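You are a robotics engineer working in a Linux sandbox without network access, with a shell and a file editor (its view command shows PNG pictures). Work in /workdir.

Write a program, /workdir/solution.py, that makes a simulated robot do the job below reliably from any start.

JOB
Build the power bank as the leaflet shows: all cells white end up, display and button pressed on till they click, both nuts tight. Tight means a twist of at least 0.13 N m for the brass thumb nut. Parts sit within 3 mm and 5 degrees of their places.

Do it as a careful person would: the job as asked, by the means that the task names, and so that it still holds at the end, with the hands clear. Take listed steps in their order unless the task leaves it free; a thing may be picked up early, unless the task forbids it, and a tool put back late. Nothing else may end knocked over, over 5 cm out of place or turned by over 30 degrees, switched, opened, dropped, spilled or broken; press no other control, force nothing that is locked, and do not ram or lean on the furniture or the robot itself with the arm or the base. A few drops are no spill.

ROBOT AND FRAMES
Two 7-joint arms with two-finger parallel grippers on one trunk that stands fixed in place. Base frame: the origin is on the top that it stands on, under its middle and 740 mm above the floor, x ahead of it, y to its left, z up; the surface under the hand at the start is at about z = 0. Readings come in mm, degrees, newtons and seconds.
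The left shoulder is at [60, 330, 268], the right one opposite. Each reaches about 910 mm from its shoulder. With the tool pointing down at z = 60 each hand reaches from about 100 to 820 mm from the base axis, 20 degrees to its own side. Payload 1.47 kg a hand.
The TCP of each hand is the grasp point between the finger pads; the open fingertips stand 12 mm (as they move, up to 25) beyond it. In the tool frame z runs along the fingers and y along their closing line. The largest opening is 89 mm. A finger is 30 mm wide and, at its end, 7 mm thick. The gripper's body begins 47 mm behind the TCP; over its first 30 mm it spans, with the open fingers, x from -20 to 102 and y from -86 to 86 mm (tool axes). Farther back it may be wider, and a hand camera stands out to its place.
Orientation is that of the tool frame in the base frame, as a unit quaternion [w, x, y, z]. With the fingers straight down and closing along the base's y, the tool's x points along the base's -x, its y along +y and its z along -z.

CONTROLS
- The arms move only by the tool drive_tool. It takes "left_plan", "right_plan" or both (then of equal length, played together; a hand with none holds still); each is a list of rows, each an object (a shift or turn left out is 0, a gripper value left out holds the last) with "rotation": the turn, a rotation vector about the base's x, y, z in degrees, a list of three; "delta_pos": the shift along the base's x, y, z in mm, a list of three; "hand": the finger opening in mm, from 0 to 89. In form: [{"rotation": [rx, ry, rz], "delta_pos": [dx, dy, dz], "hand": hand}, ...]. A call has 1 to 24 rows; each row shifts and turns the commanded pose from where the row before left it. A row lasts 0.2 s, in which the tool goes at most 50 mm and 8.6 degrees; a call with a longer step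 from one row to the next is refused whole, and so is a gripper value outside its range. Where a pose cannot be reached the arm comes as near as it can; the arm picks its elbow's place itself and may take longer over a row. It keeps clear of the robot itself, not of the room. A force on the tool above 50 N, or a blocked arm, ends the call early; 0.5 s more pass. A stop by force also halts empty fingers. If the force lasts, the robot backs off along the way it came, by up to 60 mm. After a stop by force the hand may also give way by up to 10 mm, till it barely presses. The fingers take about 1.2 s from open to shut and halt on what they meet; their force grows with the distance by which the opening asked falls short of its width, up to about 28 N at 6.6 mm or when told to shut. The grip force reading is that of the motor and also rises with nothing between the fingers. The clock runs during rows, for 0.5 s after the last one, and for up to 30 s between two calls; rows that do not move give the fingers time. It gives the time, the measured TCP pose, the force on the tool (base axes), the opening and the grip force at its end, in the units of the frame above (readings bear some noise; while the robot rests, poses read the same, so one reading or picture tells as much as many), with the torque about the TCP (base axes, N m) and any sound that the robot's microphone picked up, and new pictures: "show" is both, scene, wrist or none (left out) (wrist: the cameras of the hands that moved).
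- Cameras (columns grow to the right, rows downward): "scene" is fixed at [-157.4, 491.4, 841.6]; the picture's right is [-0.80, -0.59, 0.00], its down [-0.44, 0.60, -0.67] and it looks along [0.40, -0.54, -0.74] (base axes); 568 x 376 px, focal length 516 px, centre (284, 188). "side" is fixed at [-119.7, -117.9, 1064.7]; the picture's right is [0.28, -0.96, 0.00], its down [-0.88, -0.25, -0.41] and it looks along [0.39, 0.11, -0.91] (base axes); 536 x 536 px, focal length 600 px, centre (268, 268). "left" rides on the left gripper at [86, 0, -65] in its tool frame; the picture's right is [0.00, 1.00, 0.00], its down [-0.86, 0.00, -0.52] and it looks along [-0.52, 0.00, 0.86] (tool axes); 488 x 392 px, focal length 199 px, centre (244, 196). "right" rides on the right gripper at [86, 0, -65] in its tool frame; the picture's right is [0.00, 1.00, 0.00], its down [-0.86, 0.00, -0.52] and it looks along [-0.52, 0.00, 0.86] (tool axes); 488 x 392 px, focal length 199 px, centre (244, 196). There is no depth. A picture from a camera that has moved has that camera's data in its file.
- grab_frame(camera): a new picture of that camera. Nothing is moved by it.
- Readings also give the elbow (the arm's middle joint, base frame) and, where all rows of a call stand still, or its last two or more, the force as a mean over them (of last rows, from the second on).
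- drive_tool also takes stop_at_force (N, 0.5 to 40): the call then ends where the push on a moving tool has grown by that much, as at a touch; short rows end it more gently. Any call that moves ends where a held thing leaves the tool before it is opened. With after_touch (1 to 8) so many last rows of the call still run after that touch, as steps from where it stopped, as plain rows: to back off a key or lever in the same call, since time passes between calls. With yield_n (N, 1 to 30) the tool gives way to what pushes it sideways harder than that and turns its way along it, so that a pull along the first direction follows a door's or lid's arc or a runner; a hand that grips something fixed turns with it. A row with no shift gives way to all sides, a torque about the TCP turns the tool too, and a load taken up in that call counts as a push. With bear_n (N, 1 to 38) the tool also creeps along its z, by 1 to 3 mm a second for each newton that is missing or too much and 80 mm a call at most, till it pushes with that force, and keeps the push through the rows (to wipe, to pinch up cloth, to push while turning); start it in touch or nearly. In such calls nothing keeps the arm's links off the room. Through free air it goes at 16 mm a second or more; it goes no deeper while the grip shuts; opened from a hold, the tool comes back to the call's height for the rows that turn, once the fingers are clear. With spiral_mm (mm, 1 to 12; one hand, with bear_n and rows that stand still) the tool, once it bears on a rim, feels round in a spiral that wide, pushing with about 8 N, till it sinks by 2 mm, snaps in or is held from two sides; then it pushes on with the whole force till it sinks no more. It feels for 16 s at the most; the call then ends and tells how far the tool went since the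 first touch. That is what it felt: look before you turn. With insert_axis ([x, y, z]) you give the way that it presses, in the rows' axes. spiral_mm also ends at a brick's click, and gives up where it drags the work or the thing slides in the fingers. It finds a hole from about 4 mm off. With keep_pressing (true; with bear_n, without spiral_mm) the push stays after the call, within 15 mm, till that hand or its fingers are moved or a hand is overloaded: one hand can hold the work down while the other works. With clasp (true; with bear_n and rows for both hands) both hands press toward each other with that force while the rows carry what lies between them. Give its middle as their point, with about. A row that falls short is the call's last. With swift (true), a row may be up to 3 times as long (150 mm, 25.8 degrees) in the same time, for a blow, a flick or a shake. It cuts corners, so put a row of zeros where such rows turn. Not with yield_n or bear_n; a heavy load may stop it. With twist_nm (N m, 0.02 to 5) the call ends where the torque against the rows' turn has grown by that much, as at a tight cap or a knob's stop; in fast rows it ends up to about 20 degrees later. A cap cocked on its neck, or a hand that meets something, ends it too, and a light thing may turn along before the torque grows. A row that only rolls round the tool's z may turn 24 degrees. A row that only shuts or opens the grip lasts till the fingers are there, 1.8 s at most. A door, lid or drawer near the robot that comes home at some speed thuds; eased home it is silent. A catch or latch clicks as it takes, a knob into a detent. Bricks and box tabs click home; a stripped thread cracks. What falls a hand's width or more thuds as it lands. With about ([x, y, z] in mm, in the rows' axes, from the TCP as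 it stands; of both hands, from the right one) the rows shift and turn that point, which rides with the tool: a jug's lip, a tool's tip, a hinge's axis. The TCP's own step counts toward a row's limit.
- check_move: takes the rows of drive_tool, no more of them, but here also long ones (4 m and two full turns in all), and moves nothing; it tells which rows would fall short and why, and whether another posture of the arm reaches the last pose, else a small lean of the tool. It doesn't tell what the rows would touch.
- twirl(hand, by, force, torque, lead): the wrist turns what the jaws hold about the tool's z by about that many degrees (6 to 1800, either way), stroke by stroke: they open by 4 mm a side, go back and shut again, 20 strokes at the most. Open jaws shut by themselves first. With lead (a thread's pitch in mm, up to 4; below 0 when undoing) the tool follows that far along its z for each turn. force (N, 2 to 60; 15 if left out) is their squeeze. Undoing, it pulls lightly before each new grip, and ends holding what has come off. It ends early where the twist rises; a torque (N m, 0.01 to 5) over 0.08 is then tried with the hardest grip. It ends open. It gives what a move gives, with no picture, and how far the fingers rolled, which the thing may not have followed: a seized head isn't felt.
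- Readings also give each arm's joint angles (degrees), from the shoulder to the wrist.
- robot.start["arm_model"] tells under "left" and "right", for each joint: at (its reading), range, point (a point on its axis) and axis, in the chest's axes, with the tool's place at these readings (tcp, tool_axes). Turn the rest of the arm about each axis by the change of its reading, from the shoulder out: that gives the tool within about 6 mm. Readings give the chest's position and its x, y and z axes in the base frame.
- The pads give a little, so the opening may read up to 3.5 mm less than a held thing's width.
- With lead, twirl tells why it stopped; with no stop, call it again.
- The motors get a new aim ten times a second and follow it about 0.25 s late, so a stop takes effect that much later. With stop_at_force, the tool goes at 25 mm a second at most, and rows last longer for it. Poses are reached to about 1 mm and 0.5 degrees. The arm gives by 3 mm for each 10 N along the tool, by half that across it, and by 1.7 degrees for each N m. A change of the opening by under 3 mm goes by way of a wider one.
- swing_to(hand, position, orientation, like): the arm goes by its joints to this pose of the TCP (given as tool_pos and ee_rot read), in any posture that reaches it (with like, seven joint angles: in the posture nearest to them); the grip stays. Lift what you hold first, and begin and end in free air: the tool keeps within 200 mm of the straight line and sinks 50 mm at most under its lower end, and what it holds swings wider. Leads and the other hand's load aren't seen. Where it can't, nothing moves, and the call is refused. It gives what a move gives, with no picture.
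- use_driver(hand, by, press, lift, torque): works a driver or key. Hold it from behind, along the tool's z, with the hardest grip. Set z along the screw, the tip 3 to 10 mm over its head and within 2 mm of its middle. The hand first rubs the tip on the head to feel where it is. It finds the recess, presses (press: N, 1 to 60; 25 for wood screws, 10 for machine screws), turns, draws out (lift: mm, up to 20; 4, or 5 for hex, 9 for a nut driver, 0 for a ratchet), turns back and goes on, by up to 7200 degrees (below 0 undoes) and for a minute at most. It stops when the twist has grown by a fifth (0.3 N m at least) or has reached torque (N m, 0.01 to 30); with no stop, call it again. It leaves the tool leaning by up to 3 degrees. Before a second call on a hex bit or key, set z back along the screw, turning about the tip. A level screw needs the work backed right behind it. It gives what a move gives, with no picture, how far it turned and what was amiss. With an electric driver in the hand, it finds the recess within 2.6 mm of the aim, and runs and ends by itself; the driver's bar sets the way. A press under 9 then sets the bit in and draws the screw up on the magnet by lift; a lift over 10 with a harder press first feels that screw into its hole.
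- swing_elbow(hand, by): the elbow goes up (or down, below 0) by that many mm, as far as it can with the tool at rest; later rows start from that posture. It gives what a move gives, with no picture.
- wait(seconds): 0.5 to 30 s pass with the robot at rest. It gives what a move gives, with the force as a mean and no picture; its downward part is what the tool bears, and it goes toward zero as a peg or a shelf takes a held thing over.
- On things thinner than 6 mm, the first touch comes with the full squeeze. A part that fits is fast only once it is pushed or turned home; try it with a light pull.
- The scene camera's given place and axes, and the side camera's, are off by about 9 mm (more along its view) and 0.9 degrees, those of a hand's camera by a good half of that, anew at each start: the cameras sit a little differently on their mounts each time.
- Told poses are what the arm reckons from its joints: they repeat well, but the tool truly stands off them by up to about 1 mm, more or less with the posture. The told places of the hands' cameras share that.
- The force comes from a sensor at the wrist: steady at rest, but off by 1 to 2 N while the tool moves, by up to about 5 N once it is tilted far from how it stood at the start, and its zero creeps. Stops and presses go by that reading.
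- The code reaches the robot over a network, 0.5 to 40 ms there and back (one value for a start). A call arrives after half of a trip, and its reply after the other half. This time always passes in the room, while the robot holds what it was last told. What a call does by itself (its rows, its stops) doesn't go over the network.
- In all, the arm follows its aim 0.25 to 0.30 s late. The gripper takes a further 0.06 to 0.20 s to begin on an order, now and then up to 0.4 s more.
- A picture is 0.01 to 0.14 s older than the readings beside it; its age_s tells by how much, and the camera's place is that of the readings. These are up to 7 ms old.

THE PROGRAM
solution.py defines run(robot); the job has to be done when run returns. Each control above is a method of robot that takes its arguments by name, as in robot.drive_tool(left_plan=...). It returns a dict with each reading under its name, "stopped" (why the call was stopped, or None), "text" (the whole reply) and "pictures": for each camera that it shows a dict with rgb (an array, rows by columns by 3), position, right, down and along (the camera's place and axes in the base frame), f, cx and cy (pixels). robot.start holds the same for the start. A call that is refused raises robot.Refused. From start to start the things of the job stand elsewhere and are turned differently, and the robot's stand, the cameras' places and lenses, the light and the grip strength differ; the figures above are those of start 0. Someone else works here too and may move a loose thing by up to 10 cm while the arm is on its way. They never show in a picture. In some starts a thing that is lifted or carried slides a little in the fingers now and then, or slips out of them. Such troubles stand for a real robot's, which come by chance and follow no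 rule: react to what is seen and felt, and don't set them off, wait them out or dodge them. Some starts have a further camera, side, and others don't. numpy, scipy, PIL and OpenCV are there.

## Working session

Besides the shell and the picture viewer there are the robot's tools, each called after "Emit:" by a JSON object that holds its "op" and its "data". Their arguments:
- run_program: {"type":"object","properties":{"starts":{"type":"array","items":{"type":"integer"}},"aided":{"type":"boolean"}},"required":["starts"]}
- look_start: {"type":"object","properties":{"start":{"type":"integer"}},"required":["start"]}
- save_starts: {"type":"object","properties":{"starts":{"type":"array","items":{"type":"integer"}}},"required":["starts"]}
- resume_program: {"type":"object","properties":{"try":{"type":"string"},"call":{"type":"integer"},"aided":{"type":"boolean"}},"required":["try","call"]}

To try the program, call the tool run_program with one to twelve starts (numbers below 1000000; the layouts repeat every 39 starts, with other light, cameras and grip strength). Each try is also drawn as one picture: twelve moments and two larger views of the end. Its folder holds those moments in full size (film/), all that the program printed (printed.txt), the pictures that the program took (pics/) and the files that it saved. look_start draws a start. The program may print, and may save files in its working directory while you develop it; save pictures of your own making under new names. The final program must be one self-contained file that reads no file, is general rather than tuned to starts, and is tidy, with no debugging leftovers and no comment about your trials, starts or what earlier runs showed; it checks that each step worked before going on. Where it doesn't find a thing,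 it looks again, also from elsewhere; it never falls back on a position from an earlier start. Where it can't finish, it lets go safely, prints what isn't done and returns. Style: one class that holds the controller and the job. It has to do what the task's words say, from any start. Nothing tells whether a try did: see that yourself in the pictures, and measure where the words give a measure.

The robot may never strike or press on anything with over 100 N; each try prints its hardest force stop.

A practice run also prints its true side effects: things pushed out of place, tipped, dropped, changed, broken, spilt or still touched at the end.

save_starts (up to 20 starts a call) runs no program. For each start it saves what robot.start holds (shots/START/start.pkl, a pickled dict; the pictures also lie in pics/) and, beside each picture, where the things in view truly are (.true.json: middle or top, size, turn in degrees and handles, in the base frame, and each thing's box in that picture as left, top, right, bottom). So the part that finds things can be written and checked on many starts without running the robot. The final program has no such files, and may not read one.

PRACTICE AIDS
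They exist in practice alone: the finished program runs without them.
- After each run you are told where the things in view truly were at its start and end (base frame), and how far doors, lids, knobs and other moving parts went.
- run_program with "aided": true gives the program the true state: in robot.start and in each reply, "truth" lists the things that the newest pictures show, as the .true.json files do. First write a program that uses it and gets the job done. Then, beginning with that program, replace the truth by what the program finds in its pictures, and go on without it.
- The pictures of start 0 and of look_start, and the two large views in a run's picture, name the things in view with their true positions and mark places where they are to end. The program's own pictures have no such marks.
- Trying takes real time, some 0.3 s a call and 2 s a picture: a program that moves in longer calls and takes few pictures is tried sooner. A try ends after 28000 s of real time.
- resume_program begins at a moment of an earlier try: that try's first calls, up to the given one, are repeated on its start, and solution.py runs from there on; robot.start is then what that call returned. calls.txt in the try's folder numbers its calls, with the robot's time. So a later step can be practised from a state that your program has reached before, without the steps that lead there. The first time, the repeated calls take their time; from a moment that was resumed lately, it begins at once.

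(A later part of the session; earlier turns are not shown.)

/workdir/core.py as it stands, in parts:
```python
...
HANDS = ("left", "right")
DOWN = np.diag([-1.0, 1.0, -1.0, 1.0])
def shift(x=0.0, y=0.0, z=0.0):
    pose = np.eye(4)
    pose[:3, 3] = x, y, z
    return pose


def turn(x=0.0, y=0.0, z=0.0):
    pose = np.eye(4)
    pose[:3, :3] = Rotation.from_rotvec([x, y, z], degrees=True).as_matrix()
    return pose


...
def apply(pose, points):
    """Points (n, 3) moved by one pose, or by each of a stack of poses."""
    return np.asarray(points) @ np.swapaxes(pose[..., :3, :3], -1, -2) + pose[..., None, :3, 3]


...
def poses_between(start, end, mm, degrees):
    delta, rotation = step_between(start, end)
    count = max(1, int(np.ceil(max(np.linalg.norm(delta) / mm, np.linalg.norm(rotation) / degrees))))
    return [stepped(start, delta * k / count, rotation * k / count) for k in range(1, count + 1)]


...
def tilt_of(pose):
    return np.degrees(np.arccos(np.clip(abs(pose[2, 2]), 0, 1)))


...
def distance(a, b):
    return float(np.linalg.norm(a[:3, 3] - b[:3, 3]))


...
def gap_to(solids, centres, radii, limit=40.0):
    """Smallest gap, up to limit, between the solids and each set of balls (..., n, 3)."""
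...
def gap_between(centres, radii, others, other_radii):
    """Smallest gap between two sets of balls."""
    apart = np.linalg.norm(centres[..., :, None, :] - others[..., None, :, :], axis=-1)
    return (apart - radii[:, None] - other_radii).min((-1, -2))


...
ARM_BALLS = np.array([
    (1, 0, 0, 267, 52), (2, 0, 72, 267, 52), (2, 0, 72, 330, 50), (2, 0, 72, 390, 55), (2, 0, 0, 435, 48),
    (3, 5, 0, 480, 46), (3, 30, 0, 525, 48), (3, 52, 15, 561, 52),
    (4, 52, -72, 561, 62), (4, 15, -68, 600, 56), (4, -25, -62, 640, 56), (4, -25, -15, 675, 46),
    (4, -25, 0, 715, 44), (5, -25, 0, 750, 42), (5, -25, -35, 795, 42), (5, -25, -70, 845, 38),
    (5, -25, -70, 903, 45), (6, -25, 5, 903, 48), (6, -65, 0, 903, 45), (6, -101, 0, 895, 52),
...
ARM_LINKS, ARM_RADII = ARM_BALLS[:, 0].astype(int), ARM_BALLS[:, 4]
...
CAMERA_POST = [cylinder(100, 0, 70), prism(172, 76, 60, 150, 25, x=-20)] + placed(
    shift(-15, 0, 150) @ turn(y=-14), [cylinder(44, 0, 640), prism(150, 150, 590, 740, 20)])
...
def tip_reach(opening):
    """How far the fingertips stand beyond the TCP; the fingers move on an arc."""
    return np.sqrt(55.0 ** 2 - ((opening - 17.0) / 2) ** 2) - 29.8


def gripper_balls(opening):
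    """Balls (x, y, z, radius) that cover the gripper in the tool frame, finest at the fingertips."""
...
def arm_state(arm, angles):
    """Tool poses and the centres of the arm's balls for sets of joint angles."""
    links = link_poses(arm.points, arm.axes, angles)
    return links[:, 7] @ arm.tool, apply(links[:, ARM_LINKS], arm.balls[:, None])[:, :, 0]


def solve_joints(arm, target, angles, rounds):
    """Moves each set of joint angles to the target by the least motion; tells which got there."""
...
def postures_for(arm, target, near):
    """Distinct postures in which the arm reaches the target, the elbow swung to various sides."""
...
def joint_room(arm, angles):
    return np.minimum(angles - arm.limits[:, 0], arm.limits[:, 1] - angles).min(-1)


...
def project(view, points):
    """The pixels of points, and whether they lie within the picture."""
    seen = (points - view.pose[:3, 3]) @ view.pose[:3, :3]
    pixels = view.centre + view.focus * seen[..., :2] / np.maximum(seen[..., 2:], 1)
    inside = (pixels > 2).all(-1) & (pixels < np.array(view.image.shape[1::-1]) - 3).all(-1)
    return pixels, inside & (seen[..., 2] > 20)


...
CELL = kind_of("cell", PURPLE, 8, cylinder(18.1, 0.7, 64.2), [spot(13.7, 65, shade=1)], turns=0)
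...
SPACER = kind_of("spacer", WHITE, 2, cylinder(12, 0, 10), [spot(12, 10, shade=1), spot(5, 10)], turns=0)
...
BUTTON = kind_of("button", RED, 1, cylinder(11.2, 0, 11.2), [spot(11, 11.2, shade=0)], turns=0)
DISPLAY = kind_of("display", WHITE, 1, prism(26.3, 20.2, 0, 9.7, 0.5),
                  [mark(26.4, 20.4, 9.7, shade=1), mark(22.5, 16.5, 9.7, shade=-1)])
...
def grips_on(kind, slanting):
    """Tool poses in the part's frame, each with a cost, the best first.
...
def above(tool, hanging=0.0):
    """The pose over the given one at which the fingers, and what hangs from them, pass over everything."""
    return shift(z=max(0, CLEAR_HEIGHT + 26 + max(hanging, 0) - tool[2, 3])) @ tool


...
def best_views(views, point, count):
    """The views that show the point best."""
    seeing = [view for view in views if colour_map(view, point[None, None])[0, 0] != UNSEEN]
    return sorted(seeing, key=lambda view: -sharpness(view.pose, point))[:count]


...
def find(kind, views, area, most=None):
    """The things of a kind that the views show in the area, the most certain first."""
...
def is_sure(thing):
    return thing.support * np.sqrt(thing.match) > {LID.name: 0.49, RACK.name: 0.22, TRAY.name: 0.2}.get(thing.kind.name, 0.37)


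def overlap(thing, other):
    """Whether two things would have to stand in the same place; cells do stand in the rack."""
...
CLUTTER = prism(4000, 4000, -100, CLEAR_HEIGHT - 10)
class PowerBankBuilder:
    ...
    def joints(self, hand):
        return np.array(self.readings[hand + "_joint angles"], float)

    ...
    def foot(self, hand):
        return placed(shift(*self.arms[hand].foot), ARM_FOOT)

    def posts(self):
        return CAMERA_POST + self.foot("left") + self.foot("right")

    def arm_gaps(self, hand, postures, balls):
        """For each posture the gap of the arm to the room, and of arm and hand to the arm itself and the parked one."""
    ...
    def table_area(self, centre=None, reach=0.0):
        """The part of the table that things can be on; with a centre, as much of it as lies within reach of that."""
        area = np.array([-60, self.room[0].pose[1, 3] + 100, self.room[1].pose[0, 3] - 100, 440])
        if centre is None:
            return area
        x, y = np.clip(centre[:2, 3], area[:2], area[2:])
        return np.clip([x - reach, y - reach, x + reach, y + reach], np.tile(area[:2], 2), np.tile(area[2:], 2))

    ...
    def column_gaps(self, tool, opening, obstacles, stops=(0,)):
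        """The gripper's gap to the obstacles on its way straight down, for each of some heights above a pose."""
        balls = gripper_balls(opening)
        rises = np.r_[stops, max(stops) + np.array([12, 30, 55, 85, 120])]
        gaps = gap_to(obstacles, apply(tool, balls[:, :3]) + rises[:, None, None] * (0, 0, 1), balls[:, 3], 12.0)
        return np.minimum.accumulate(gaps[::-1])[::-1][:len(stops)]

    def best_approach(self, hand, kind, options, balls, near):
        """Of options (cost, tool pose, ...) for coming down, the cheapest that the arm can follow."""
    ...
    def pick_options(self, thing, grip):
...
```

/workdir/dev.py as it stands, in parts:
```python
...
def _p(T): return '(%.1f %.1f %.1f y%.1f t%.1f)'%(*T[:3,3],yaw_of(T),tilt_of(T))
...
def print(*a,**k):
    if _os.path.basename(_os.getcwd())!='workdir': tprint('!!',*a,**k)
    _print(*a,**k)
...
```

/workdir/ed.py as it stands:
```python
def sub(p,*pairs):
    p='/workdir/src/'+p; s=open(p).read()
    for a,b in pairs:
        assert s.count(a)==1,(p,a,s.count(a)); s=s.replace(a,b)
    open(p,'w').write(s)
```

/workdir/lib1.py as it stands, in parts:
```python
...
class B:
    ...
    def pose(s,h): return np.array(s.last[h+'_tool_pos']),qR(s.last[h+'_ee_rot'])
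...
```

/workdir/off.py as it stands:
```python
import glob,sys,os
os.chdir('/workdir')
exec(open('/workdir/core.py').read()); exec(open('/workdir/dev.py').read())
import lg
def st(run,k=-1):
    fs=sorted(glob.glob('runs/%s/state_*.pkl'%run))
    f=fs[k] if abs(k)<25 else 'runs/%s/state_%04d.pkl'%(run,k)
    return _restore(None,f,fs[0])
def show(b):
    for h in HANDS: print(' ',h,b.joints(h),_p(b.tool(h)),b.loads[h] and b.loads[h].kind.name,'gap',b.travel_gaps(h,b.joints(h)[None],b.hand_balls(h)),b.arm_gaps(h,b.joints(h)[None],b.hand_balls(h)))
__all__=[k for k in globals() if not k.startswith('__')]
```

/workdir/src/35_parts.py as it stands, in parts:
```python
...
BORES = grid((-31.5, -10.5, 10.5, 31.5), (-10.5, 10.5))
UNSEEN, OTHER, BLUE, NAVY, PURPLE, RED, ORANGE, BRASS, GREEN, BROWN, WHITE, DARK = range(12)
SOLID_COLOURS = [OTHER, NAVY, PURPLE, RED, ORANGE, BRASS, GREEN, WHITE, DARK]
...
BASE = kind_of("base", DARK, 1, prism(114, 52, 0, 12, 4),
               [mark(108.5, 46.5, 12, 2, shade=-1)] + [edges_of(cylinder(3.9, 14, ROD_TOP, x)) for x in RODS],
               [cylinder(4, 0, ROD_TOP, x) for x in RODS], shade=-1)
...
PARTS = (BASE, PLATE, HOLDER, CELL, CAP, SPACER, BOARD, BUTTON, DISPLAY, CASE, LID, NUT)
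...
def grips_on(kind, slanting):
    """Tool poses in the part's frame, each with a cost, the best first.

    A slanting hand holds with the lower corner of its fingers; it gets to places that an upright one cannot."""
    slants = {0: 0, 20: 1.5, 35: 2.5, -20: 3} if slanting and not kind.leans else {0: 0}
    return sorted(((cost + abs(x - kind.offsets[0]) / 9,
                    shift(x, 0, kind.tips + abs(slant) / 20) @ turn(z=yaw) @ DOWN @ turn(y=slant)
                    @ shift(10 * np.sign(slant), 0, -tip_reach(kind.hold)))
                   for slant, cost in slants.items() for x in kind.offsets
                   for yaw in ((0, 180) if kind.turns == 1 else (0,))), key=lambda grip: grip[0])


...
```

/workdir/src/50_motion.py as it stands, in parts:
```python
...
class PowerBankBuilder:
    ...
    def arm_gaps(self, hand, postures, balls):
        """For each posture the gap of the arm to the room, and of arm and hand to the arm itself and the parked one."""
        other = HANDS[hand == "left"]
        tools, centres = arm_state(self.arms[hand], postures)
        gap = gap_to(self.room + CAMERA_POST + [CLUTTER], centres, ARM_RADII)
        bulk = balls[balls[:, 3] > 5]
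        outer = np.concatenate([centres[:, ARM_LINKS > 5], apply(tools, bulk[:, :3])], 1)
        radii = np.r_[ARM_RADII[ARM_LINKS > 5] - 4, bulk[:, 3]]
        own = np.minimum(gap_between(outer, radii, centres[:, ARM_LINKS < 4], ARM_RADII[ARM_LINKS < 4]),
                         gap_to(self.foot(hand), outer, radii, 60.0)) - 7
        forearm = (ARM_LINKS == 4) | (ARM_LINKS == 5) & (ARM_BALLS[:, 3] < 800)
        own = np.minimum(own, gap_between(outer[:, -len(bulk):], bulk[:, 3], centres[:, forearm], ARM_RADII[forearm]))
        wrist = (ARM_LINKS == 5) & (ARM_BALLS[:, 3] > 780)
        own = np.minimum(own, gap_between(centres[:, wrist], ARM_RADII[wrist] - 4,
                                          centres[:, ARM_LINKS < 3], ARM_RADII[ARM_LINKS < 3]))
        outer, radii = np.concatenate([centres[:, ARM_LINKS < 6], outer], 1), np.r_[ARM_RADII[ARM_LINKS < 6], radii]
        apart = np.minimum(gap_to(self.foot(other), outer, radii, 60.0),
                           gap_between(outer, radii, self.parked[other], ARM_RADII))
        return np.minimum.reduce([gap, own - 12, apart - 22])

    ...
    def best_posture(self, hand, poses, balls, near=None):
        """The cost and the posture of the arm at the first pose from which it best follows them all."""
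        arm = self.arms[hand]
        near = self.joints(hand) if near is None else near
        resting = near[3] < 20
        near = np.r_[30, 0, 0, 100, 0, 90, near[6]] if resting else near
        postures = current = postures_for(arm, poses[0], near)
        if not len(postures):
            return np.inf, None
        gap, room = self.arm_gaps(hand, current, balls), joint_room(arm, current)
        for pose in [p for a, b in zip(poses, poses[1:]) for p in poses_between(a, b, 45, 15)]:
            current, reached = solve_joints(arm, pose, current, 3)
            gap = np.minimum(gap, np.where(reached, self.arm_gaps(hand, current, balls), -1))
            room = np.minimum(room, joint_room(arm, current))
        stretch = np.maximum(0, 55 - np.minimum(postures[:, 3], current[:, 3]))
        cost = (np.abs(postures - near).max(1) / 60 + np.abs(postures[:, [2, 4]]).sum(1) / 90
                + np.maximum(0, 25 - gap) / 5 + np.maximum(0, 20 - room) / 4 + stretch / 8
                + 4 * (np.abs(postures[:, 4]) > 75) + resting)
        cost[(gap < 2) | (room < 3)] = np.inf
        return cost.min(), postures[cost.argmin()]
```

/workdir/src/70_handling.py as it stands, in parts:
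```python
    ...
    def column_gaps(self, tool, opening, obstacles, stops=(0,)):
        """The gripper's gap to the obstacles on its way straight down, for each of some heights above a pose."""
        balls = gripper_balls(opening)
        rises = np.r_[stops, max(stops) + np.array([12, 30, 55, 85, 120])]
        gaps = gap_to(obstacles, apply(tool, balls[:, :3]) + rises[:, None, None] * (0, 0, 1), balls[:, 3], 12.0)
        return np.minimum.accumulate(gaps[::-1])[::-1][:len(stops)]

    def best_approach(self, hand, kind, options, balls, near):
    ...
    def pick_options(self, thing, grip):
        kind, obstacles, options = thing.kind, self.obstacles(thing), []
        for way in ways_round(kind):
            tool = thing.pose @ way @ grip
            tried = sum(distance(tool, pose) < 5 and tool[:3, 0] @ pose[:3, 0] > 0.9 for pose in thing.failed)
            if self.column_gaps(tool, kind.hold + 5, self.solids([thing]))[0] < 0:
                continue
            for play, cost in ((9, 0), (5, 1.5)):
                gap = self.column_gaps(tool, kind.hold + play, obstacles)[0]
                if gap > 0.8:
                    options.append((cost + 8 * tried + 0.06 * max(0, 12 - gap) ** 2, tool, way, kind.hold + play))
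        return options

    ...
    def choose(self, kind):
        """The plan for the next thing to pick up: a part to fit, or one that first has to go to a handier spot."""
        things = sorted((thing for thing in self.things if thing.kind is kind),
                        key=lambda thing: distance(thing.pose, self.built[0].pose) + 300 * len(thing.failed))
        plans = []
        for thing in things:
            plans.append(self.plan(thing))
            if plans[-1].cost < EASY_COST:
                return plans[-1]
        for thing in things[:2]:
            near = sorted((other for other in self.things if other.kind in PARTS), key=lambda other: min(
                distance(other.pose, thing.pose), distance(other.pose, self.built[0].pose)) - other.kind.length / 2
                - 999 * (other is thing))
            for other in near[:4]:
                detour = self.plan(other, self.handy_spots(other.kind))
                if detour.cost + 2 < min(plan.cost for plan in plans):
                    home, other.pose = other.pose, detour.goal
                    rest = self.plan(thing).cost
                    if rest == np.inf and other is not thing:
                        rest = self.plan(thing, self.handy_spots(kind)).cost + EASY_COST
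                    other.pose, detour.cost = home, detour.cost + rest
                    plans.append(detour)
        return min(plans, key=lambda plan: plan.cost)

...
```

```bash
cd /workdir; export OMP_NUM_THREADS=1; pkill -f dry.py; cat > why.py <<'E'
from off import *
def why(run,name,near=None,slant=True):
    b=st(run,0)
    if b.built and False: pass
    ts=[t for t in b.things if t.kind.name.endswith(name)]
    t=min(ts,key=lambda t:np.linalg.norm(t.pose[:2,3]-near)) if near else ts[0]
    print(run,t.kind.name,_p(t.pose),'room',[ (s.pose[:3,3].round()) for s in b.room[:2]],'near',[(o.kind.name,round(distance(o.pose,t.pose))) for o in b.things+b.built if 0<distance(o.pose,t.pose)<130])
    for extra,grip in grips_on(t.kind,slant)[:6]:
        picks=b.pick_options(t,grip); s='  grip %.1f slant %.0f picks %d'%(extra,tilt_of(grip),len(picks))
        if picks: s+=' min %.1f'%min(p[0] for p in picks)
        for h in HANDS:
            balls=gripper_balls(t.kind.hold+9); c,o,p=b.best_approach(h,t.kind,picks,balls,b.joints(h)); s+=' | %s %.1f'%(h,c)
            if p is not None: s+=' (opt %.1f gap %.0f) %s'%(o[0],b.arm_gaps(h,solve_joints(b.arms[h],o[1],p,6)[0],balls)[0],p.round())
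        print(s)
    return b,t
if __name__=='__main__':
    why('034_start0','button'); why('034_start9','cell',(126,261)); why('034_start12','cell',(305,267)); why('034_start12','cap'); why('033_start6','plate'); why('034_start12','spacer',(558,-235));why('034_start11','button')
E
time python3 why.py
```

```text
034_start0 button (120.7 -249.9 0.1 y0.3 t0.0) room [array([   0., -592., 1000.]), array([ 792.,    0., 1000.])] near [('contact plate', 121), ('cell', 64)]
  grip 0.0 slant 0 picks 12 min 5.3 | left inf | right inf
  grip 1.5 slant 20 picks 4 min 0.8 | left inf | right inf
  grip 2.5 slant 35 picks 4 min 3.2 | left inf | right inf
  grip 3.0 slant 20 picks 16 min 0.1 | left inf | right inf
034_start9 cell (126.8 261.7 -0.0 y-0.2 t0.0) room [array([   0., -644., 1000.]), array([ 842.,    0., 1000.])] near []
  grip 0.0 slant 0 picks 0 | left inf | right inf
  grip 1.5 slant 20 picks 8 min 1.0 | left inf | right inf
  grip 2.5 slant 35 picks 22 min 0.0 | left inf | right inf
  grip 3.0 slant 20 picks 18 min 0.0 | left inf | right inf
034_start12 cell (305.7 267.1 -0.1 y2.5 t0.0) room [array([   0., -594., 1000.]), array([ 842.,    0., 1000.])] near [('control board', 74), ('cell', 50), ('cell', 71), ('cell', 112), ('rack', 80), ('cell', 113), ('cell', 100)]
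  grip 0.0 slant 0 picks 48 min 0.0 | left 4.7 (opt 0.0 gap 38) [ 14. -45.   0. 157.  -0.  68. -88.] | right 1.4 (opt 0.0 gap 38) [68. 37. -0. 68.  0. 75.  5.]
  grip 1.5 slant 20 picks 48 min 0.0 | left 2.4 (opt 0.0 gap 38) [  22.  -31.  -16.  146.    5.   79. -140.] | right 0.9 (opt 0.0 gap 38) [68. 21.  0. 99. -3. 40.  8.]
  grip 2.5 slant 35 picks 48 min 0.0 | left 2.5 (opt 0.0 gap 38) [ -15.  -26.    3.  147.   28.   84. -139.] | right 0.7 (opt 0.0 gap 38) [ 69.  15.  -1. 116. -11.  14.  15.]
  grip 3.0 slant 20 picks 48 min 0.0 | left 2.0 (opt 0.0 gap 38) [ 14. -25.  -0. 142.   0.  83.   1.] | right 1.6 (opt 0.0 gap 38) [55. 37.  8. 70. 16. 74. 85.]
034_start12 cell cap (360.2 -416.7 0.4 y136.3 t0.0) room [array([   0., -594., 1000.]), array([ 842.,    0., 1000.])] near []
  grip 0.0 slant 0 picks 2 min 0.0 | left inf | right inf
  grip 1.5 slant 20 picks 2 min 0.1 | left inf | right 6.8 (opt 0.1 gap 25) [ 128.   53. -132.  166.   40.   43.    4.]
  grip 1.6 slant 0 picks 2 min 3.4 | left inf | right inf
  grip 1.6 slant 0 picks 2 min 0.0 | left inf | right inf
  grip 2.5 slant 35 picks 2 min 0.0 | left 5.1 (opt 0.0 gap 5) [ 83.  54. -20.  63.  -2.  34.  33.] | right 9.7 (opt 0.0 gap 5) [ -3. -48.  -7. 176. -52.  32.  74.]
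  grip 3.0 slant 0 picks 2 min 1.1 | left inf | right 4.7 (opt 1.1 gap 31) [-53. -40.  39. 156.  28.  60.   7.]
033_start6 contact plate (243.9 -379.4 5.9 y104.4 t18.0) room [array([   0., -844., 1000.]), array([ 844.,    0., 1000.])] near [('cell holder', 113), ('display', 110)]
  grip 0.0 slant 0 picks 4 min 0.2 | left inf | right 15.7 (opt 0.2 gap 4) [ -32.  -36.   -6.  160. -165.  -45.   29.]
  grip 1.6 slant 0 picks 4 min 0.0 | left inf | right 13.0 (opt 0.2 gap 15) [ 21. -47. -33. 160. 157. -47.  82.]
  grip 1.6 slant 0 picks 4 min 0.0 | left inf | right 12.9 (opt 0.2 gap 15) [ 21. -47. -33. 160. 157. -47. -98.]
  grip 3.0 slant 0 picks 4 min 0.0 | left inf | right 10.7 (opt 0.3 gap 26) [ 23. -47. -37. 158. 154. -48.  82.]
  grip 3.0 slant 0 picks 4 min 0.0 | left inf | right 10.7 (opt 0.3 gap 26) [ 23. -47. -37. 158. 154. -48. -98.]
  grip 4.2 slant 0 picks 4 min 0.0 | left inf | right 10.2 (opt 0.1 gap 27) [ 24. -47. -40. 157. 151. -48.  82.]
034_start12 spacer (559.0 -235.6 0.1 y-0.1 t0.0) room [array([   0., -594., 1000.]), array([ 842.,    0., 1000.])] near [('thumb nut', 85), ('display', 92)]
  grip 0.0 slant 0 picks 0 | left inf | right inf
  grip 1.5 slant 20 picks 0 | left inf | right inf
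  grip 2.5 slant 35 picks 2 min 6.3 | left inf | right 12.7 (opt 6.3 gap 7) [  10.   14.  -14.  116.   44.   62. -119.]
  grip 3.0 slant 20 picks 0 | left inf | right inf
034_start11 button (146.9 -329.0 -0.1 y-0.7 t0.0) room [array([   0., -646., 1000.]), array([ 844.,    0., 1000.])] near [('thumb nut', 91)]
  grip 0.0 slant 0 picks 0 | left inf | right inf
  grip 1.5 slant 20 picks 0 | left inf | right inf
  grip 2.5 slant 35 picks 10 min 5.1 | left inf | right inf
  grip 3.0 slant 20 picks 0 | left inf | right inf
real	0m10.474s
user	0m10.272s
sys	0m0.176s
```

```bash
cd /workdir; export OMP_NUM_THREADS=1; cat > why2.py <<'E'
from off import *
def comps(b,hand,postures,balls):
    other=HANDS[hand=='left']; tools,centres=arm_state(b.arms[hand],postures)
    bulk=balls[balls[:,3]>5]
    outer=np.concatenate([centres[:,ARM_LINKS>5],apply(tools,bulk[:,:3])],1); radii=np.r_[ARM_RADII[ARM_LINKS>5]-4,bulk[:,3]]
    fa=(ARM_LINKS==4)|(ARM_LINKS==5)&(ARM_BALLS[:,3]<800); wr=(ARM_LINKS==5)&(ARM_BALLS[:,3]>780)
    o2,r2=np.concatenate([centres[:,ARM_LINKS<6],outer],1),np.r_[ARM_RADII[ARM_LINKS<6],radii]
    return dict(room=gap_to(b.room,centres,ARM_RADII),post=gap_to(CAMERA_POST,centres,ARM_RADII),clut=gap_to([CLUTTER],centres,ARM_RADII),
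      upper=gap_between(outer,radii,centres[:,ARM_LINKS<4],ARM_RADII[ARM_LINKS<4])-19,foot=gap_to(b.foot(hand),outer,radii,60.)-19,
      fore=gap_between(outer[:,-len(bulk):],bulk[:,3],centres[:,fa],ARM_RADII[fa])-12,wrist=gap_between(centres[:,wr],ARM_RADII[wr]-4,centres[:,ARM_LINKS<3],ARM_RADII[ARM_LINKS<3])-12,
      ofoot=gap_to(b.foot(other),o2,r2,60.)-22,opark=gap_between(o2,r2,b.parked[other],ARM_RADII)-22)
def scan(run,kind,xy,slants=(-45,-35,-25,-15,20,35,50)):
    b=st(run,0); pose=shift(*xy); print(run,kind.name,xy)
    obst=b.room+b.posts(); balls=gripper_balls(kind.hold+9)
    for sl in slants:
        grip=shift(0,0,kind.tips+abs(sl)/20)@DOWN@turn(y=sl)@shift(10*np.sign(sl),0,-tip_reach(kind.hold))
        s='  %d'%sl
        for h in HANDS:
            best=(-99,)
            for yaw in range(0,360,15):
                T=pose@turn(z=yaw)@grip; g0=b.column_gaps(T,kind.hold+9,obst)[0]
                if g0<0.8: continue
                P=postures_for(b.arms[h],T,np.array([30,0,0,100,0,90,0.]))
                if not len(P): continue
                c=comps(b,h,P,balls); Q,ok=solve_joints(b.arms[h],above(T,kind.tips+8),P,8); c2=comps(b,h,Q,balls); c.update({k+'^':np.where(ok,v,-50) for k,v in c2.items()})
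                M=np.array(list(c.values())); g=M.min(0); i=g.argmax()
                if g[i]>best[0]: best=(round(g[i]),list(c)[M[:,i].argmin()],yaw,round(g0),P[i].round().astype(int).tolist())
            s+=' | %s'%(best,)
        print(s)
if __name__=='__main__':
    scan('034_start0',BUTTON,(120.7,-249.9)); scan('034_start9',CELL,(126.8,261.7)); scan('034_start11',BUTTON,(146.9,-329)); scan('034_start11',SPACER,(40,-244))
E
time python3 why2.py
```

```text
034_start0 button (120.7, -249.9)
  -45 | (-11, 'clut', 165, 12, [65, 60, 7, 65, 30, 85, 45]) | (-11, 'clut', 150, 11, [-4, -10, 5, 174, 26, 60, 9])
  -35 | (8, 'clut', 285, 12, [50, 35, 31, 118, -109, 15, -80]) | (8, 'clut', 270, 11, [125, 37, -57, 148, -157, -47, 134])
  -25 | (12, 'opark^', 240, 12, [100, 32, -19, 115, 63, 26, 90]) | (15, 'upper^', 240, 12, [95, 18, -43, 153, -167, -39, 159])
  -15 | (-8, 'ofoot^', 285, 8, [125, 41, -42, 112, 49, 29, 157]) | (-5, 'foot', 285, 8, [69, 0, 9, 165, 166, -29, 166])
  20 | (-12, 'opark^', 0, 8, [73, 39, 6, 96, 21, 51, -116]) | (-9, 'upper^', 0, 8, [95, 18, -79, 164, -144, -39, -20])
  35 | (-1, 'ofoot^', 120, 12, [72, 30, 12, 118, -95, 17, 110]) | (2, 'foot', 120, 12, [86, 21, 15, 154, 156, -42, 4])
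  50 | (-23, 'clut', 345, 12, [57, 66, 21, 59, 20, 88, -130]) | (-22, 'clut', 0, 12, [104, 20, -79, 161, 34, 72, 169])
034_start9 cell (126.8, 261.7)
  -45 | (37, 'clut', 135, 12, [94, -19, -52, 162, -12, 76, 13]) | (37, 'clut', 135, 12, [59, 28, 16, 115, 68, 35, 60])
  -35 | (34, 'foot', 135, 12, [45, -27, 0, 170, 0, 72, 0]) | (31, 'ofoot', 135, 12, [41, 33, 39, 116, 29, 23, 92])
  -25 | (15, 'foot', 135, 12, [120, 12, -80, 155, -168, -49, 162]) | (12, 'ofoot', 135, 12, [80, 27, -1, 110, 39, 34, 92])
  -15 | (-8, 'upper^', 90, 12, [85, -13, -16, 165, 167, -43, 170]) | (-11, 'opark^', 90, 12, [127, 38, -48, 109, 50, 38, 140])
  20 | (-14, 'upper^', 255, 8, [96, -8, -17, 163, 164, -44, -12]) | (-17, 'opark^', 255, 8, [-123, -28, -153, 115, -38, 23, 37])
  35 | (-1, 'foot', 15, 12, [64, 20, -64, 156, -151, -56, -15]) | (-4, 'ofoot', 15, 12, [74, 50, -4, 70, 32, 83, -134])
  50 | (22, 'foot', 315, 12, [147, 32, -97, 157, 23, 83, 154]) | (19, 'ofoot', 315, 12, [83, 29, -14, 114, 85, 50, -130])
034_start11 button (146.9, -329)
  -45 | (-11, 'clut', 255, 4, [60, 44, 28, 100, 105, 2, 45]) | (-11, 'clut', 255, 4, [40, -10, 11, 174, -18, 60, -10])
  -35 | (9, 'clut', 180, 6, [68, 65, 7, 53, 27, 76, 61]) | (9, 'clut', 150, 3, [108, 34, -113, 173, 40, 70, -19])
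  -25 | (-1, 'opark^', 180, 2, [68, 59, 12, 62, 15, 67, 68]) | (-12, 'room^', 195, 2, [48, 16, -44, 156, -170, -37, 159])
  -15 | (-99,) | (-99,)
  20 | (-99,) | (-99,)
  35 | (-14, 'opark^', 60, 2, [58, 43, 25, 103, 36, 14, -81]) | (-10, 'upper^', 300, 2, [96, 38, -117, 176, 48, 74, 168])
  50 | (-22, 'clut', 15, 10, [76, 62, -17, 65, 66, 80, -127]) | (-23, 'clut', 345, 10, [74, 24, -76, 159, 27, 72, 161])
034_start11 spacer (40, -244)
  -45 | (-13, 'clut', 330, 4, [97, 35, 10, 111, -75, 51, -47]) | (-13, 'clut', 330, 4, [126, -4, 7, 168, -13, 61, -6])
  -35 | (7, 'clut', 240, 1, [-113, -32, -152, 120, 79, 4, 69]) | (7, 'clut', 240, 1, [-155, 34, -114, 173, 43, 70, -16])
  -25 | (-99,) | (-99,)
  -15 | (-99,) | (-99,)
  20 | (-99,) | (-99,)
  35 | (-14, 'opark^', 45, 1, [60, 33, 30, 120, 55, 13, -104]) | (-11, 'upper^', 45, 1, [109, 31, -52, 156, -141, -50, -30])
  50 | (-24, 'clut', 30, 5, [62, 36, 18, 114, 71, 40, -135]) | (-25, 'clut', 150, 5, [-134, 28, -80, 164, 17, 64, 150])
real	0m8.133s
user	0m7.992s
sys	0m0.124s
```

```bash
cd /workdir; export OMP_NUM_THREADS=1; python3 - <<'E'
from off import *
b=st('034_start12',0)
for s in b.room[2:]:
    print(apply(s.pose,[(-100,-s.half[1],-155),(-100,s.half[1],-155)]))
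P=np.array([559,-235.6,5]); ims=[]
for v in best_views(b.overview,P,2):
    im=(np.clip(v.image,0,1)**(1/2.2)*255).astype(np.uint8)[...,::-1].copy(); im=cv2.resize(im,None,fx=1.5,fy=1.5)
    for s in b.room[2:]:
        h=s.half; C=apply(s.pose,[(-100,y,z) for y in np.linspace(-h[1],h[1],60) for z in (-155,155)]+[(-100,y,z) for y in (-h[1],h[1]) for z in np.linspace(-155,155,30)])
        px,ok=project(v,C)
        for p in px[ok]: cv2.circle(im,tuple((p*1.5).astype(int).tolist()),2,(0,0,255),-1)
    cv2.circle(im,tuple((project(v,P[None])[0][0]*1.5).astype(int).tolist()),12,(0,255,0),1); ims.append(im)
cv2.imwrite('v/a.png',np.hstack(ims))
E
```

```text
[[ 517.57 -209.41    0.  ]
 [ 544.44  229.77    0.  ]]
[[ 514.  230.    0.]
 [ 514. 1230.    0.]]
```

View /workdir/v/a.png

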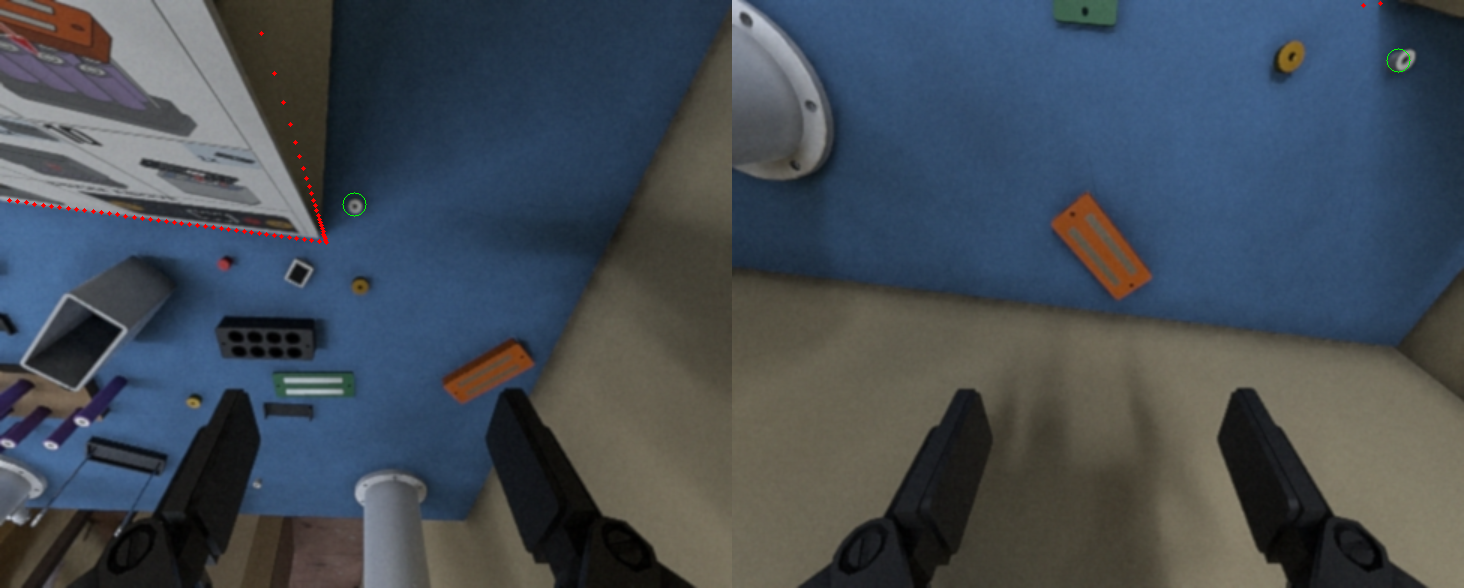

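```bash
cd /workdir; export OMP_NUM_THREADS=1; python3 - <<'E'
from ed import sub
sub('35_parts.py',("{0: 0, 20: 1.5, 35: 2.5, -20: 3} if slanting and not kind.leans else {0: 0}","SLANTS if slanting and not kind.leans else {0: 0}"),
("UNSEEN, OTHER,","SLANTS = {0: 0, 20: 1.5, 35: 2.5, -25: 3, -35: 3.5, 42: 5, -42: 5}  # Degrees about the closing line, and their costs.\nUNSEEN, OTHER,"))
sub('50_motion.py',
('''        gap = gap_to(self.room + CAMERA_POST + [CLUTTER], centres, ARM_RADII)
''','''        gap = np.where(gap_to([CLUTTER], centres, ARM_RADII) > 0, gap_to(self.room + CAMERA_POST, centres, ARM_RADII), -1)
'''),
('''        postures = current = postures_for(arm, poses[0], near)
        if not len(postures):
            return np.inf, None
        gap, room = self.arm_gaps(hand, current, balls), joint_room(arm, current)
        for pose in [p for a, b in zip(poses, poses[1:]) for p in poses_between(a, b, 45, 15)]:
            current, reached = solve_joints(arm, pose, current, 3)
            gap = np.minimum(gap, np.where(reached, self.arm_gaps(hand, current, balls), -1))
            room = np.minimum(room, joint_room(arm, current))
''','''        if any(np.linalg.norm(apply(pose, [(0, 0, -250)]) - arm.points[1]) > 740 for pose in poses):
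            return np.inf, None
        postures = current = postures_for(arm, poses[0], near)
        if not len(postures):
            return np.inf, None
        gap, room = self.arm_gaps(hand, current, balls), joint_room(arm, current)
        for pose in [p for a, b in zip(poses, poses[1:]) for p in poses_between(a, b, 55, 15)]:
            if gap.max() < 2:
                return np.inf, None
            current, reached = solve_joints(arm, pose, current, 3)
            gap = np.minimum(gap, np.where(reached, self.arm_gaps(hand, current, balls), -1))
            room = np.minimum(room, joint_room(arm, current))
'''))
sub('70_handling.py',
('''        return np.minimum.accumulate(gaps[::-1])[::-1][:len(stops)]
''','''        bulk = balls[balls[:, 3] > 5]
        gaps = np.minimum(gaps, (apply(tool, bulk[:, :3])[:, 2] - bulk[:, 3]).min() + rises - 3)
        return np.minimum.accumulate(gaps[::-1])[::-1][:len(stops)]
'''),
('''            for play, cost in ((9, 0), (5, 1.5)):
                gap = self.column_gaps(tool, kind.hold + play, obstacles)[0]
                if gap > 0.8:
                    options.append((cost + 8 * tried + 0.06 * max(0, 12 - gap) ** 2, tool, way, kind.hold + play))
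''','''            gaps = {play: self.column_gaps(tool, kind.hold + play, obstacles)[0] for play in (9, 5)}
            costs = [(1.5 * (play == 5) + 0.06 * max(0, 12 - gap) ** 2, play) for play, gap in gaps.items() if gap > 0.8]
            if costs:
                options.append((min(costs)[0] + 8 * tried, tool, way, kind.hold + min(costs)[1]))
'''),
('''            near = sorted((other for other in self.things if other.kind in PARTS), key=lambda other: min(
                distance(other.pose, thing.pose), distance(other.pose, self.built[0].pose)) - other.kind.length / 2
                - 999 * (other is thing))
            for other in near[:4]:
''','''            def apart(other, thing=thing):
                return min(distance(other.pose, thing.pose) - thing.kind.length / 2,
                           distance(other.pose, self.built[0].pose) - BASE.length / 2) - other.kind.length / 2

            near = sorted((other for other in self.things if other.kind in PARTS and other is not thing), key=apart)
            for other in [thing] + [other for other in near[:3] if apart(other) < 80]:
'''))
E
./build.sh; python3 - <<'E'
from off import *
b=st('034_start0',0); arm=b.arms['right']; print(arm.points)
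q=np.random.default_rng(0).uniform(arm.limits[:,0],arm.limits[:,1],(20000,7)); T=arm_state(arm,q)[0]; print(np.linalg.norm(apply(T,[(0,0,-250)])[:,0]-arm.points[1],axis=1).max())
E
(timeout 500 python3 dry.py 034_start0 034_start1 034_start4 034_start7 > d1.txt 2>&1 & timeout 500 python3 dry.py 034_start9 034_start11 034_start12 033_start6 > d2.txt 2>&1; wait); cat d1.txt d2.txt | sed 's/\(SEARCH [^.]*\. \)\{2,\}/SEARCH.. /' | cut -c1-420
```

```text
1749 solution.py
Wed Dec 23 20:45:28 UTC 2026
[[  59.9  -330.2   267.9 ]
 [  59.9  -330.2   267.9 ]
 [  59.91 -330.26  560.93]
 [ 112.4  -330.18  560.99]
 [  34.97 -330.22  903.53]
 [  34.97 -330.22  903.53]
 [ -40.99 -330.13 1000.58]]
724.8080616118608
034_start0 |bas |pla l7 |hol l6 |cel r2 r1 r2 r3 r6 l6 l5 >cell:r11/35(40,195) r5 |cap l3 |spa r5 >spacer:r9/20(94,-58) r3 |boa r4 |but >button:l10/35(120,-249) l2 |dis r4 |cas r2 |lid r4 |nut l4 >nut:l8/35(363,-413) l3 [] swings 97 96s
034_start1 |bas |pla l8 |hol l2 |cel r2 r1 r3 r5 r5 r5 r5 r6 |cap l3 |spa l3 l4 |boa r4 |but r3 |dis >case:r6(393,38) r3 |cas r3 |lid r3 |nut r3 r3 [] swings 62 27s
034_start4 |bas |pla l6 |hol l7 |cel l1 l2 r4 r4 r5 r6 r7 >cell:r12/35(181,349) r5 |cap r6 |spa l4 l4 |boa l2 |but l2 |dis l4 |cas l2 |lid l3 |nut l2 r4 [] swings 63 84s
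034_start7 |bas |pla r15F(249,-398) |hol >case:r6(447,-199) r4 |cel r1 r2 r2 r3 r4 l6 l5 l6 |cap l4 |spa r5 r6 |boa r2 |but >button:r10/25(162,-482) r4 |dis l4 |cas r2 |lid r5 |nut r3 r3 [] swings 77 54s
034_start9 |bas |pla l8 |hol >holder:l10/20(210,-383) l3 |cel l1 l1 l2 r4 r5 r5 r5 >cell:r10/35(126,261) r4 |cap l6 |spa l3 >spacer:r8/20(288,-412) r4 |boa l3 |but r3 |dis r2 |cas l5 |lid l2 |nut r3 r6 [] swings 90 72s
034_start11 |bas |pla l7 |hol l4 |cel l1 r2 r3 r3 r5 r5 r5 SEARCH.. ['cell', 'cell cap', 'spacer', 'control board', 'button', 'display', 'case', 'lid', 'thumb nut'] swings 29 14s
034_start12 |bas |pla l5 |hol l2 |cel l1 l2 r4 l5 r6 r6 r6 >cell:r8(305,267) l6 |cap >cap:l8/35(360,-416) l1 |spa l3 >spacer:r16/35(558,-235) l4 |boa l2 |but l3 |dis r5 |cas r4 |lid l3 |nut l2 r7 [] swings 96 56s
033_start6 |bas |pla r20F(243,-379) |hol >holder:r9/35(158,-454) r2 |cel r1 r1 r3 r3 r5 l5 l4 l6 |cap r4 |spa l5 r5 |boa r2 |but r4 |dis l6 |cas r3 |lid r10(489,-87) |nut r4 r3 [] swings 83 39s
```

```bash
cd /workdir; export OMP_NUM_THREADS=1; for s in 9 10 11 14; do grep -e survey -e "search" runs/034_start$s/trace.txt | head -5; grep "found" runs/034_start$s/trace.txt | grep -e "found cell (" -e display | tail -2; done; python3 - <<'E'
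from off import *
ims=[]
for run,kind in (('034_start11',CELL),('034_start10',DISPLAY)):
    b=st(run,0); print(run,len(b.overview))
    known=[t for t in b.things if t.kind is kind]
    for t in find(kind,b.overview,b.table_area(),14):
        if not any(distance(t.pose,k.pose)<8 for k in known): print('  ',_p(t.pose),'%.2f %.2f'%(t.support,t.match),is_sure(t),[o.kind.name for o in b.things+b.built if overlap(t,o)])
    print([(round(t.support,2),round(float(t.match),2)) for t in known])
    for k in range(1,22):
        try: c=st(run,k)
        except Exception: break
        new=[t for t in c.things if t.kind is kind and not any(distance(t.pose,k.pose)<8 for k in known)]
        if new: print('later',_p(new[0].pose)); break
E
```

```text
  survey 11 ['cell']
  survey 21 []
== checkpoint survey call 91 t 173.0
  found cell (305.7 167.5 0.1 y0.0 t0.0) 0.41 0.94
  found cell (127.0 261.5 -0.1 y0.0 t0.0) 0.61 0.94
  survey 10 ['display']
  survey 19 ['display']
  survey 29 ['display']
== checkpoint survey call 126 t 236.2
  search display [ -60. -494.  692.  440.]
  found cell (255.4 167.8 -0.1 y-0.0 t0.0) 0.42 0.96
  found display (329.0 73.5 0.7 y43.1 t0.0) 0.67 0.67
  survey 12 ['cell', 'display']
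  survey 22 ['cell']
  survey 32 ['cell']
== checkpoint survey call 144 t 278.8
  search cell [ -60. -546.  744.  440.]
  found display (421.5 -151.8 0.7 y132.1 t0.0) 0.52 0.56
  found cell (255.8 117.4 -0.2 y-0.0 t0.0) 0.52 0.97
  survey 11 ['cell']
  survey 20 []
  found cell (254.8 167.6 -0.1 y0.0 t0.0) 0.39 0.99
  found cell (254.9 117.5 0.0 y-0.0 t0.0) 0.37 1.00
034_start11 32
   (255.0 117.4 0.1 y0.0 t0.0) 0.34 0.99 False []
[(np.float64(0.5), 0.96), (np.float64(0.47), 0.98), (np.float64(0.42), 0.98), (np.float64(0.4), 0.97), (np.float64(0.39), 0.94), (np.float64(0.54), 1.0), (np.float64(0.38), 0.99)]
034_start10 29
   (214.5 410.9 0.2 y176.8 t0.0) 0.25 0.59 False []
   (497.9 397.0 -0.0 y92.9 t0.0) 0.24 0.49 False []
   (512.5 -112.8 0.1 y90.5 t0.0) 0.27 0.34 False []
   (110.7 347.8 0.2 y90.7 t0.0) 0.26 0.34 False []
   (501.6 265.2 -0.1 y96.8 t0.0) 0.20 0.49 False []
   (679.9 -107.0 -0.1 y91.2 t0.0) 0.17 0.36 False []
   (633.7 392.0 -0.1 y0.2 t0.0) 0.14 0.45 False []
   (582.0 429.2 -0.2 y10.6 t0.0) 0.14 0.45 False []
   (614.0 389.1 -0.2 y0.1 t0.0) 0.12 0.52 False []
   (81.6 398.5 -0.0 y160.1 t0.0) 0.15 0.33 False []
   (55.0 401.8 -0.1 y-0.1 t0.0) 0.14 0.33 False []
   (230.5 424.2 0.1 y120.2 t0.0) 0.14 0.33 False []
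   (128.2 315.6 0.0 y88.9 t0.0) 0.13 0.34 False []
   (567.1 425.9 0.1 y100.1 t0.0) 0.13 0.35 False []
[]
```

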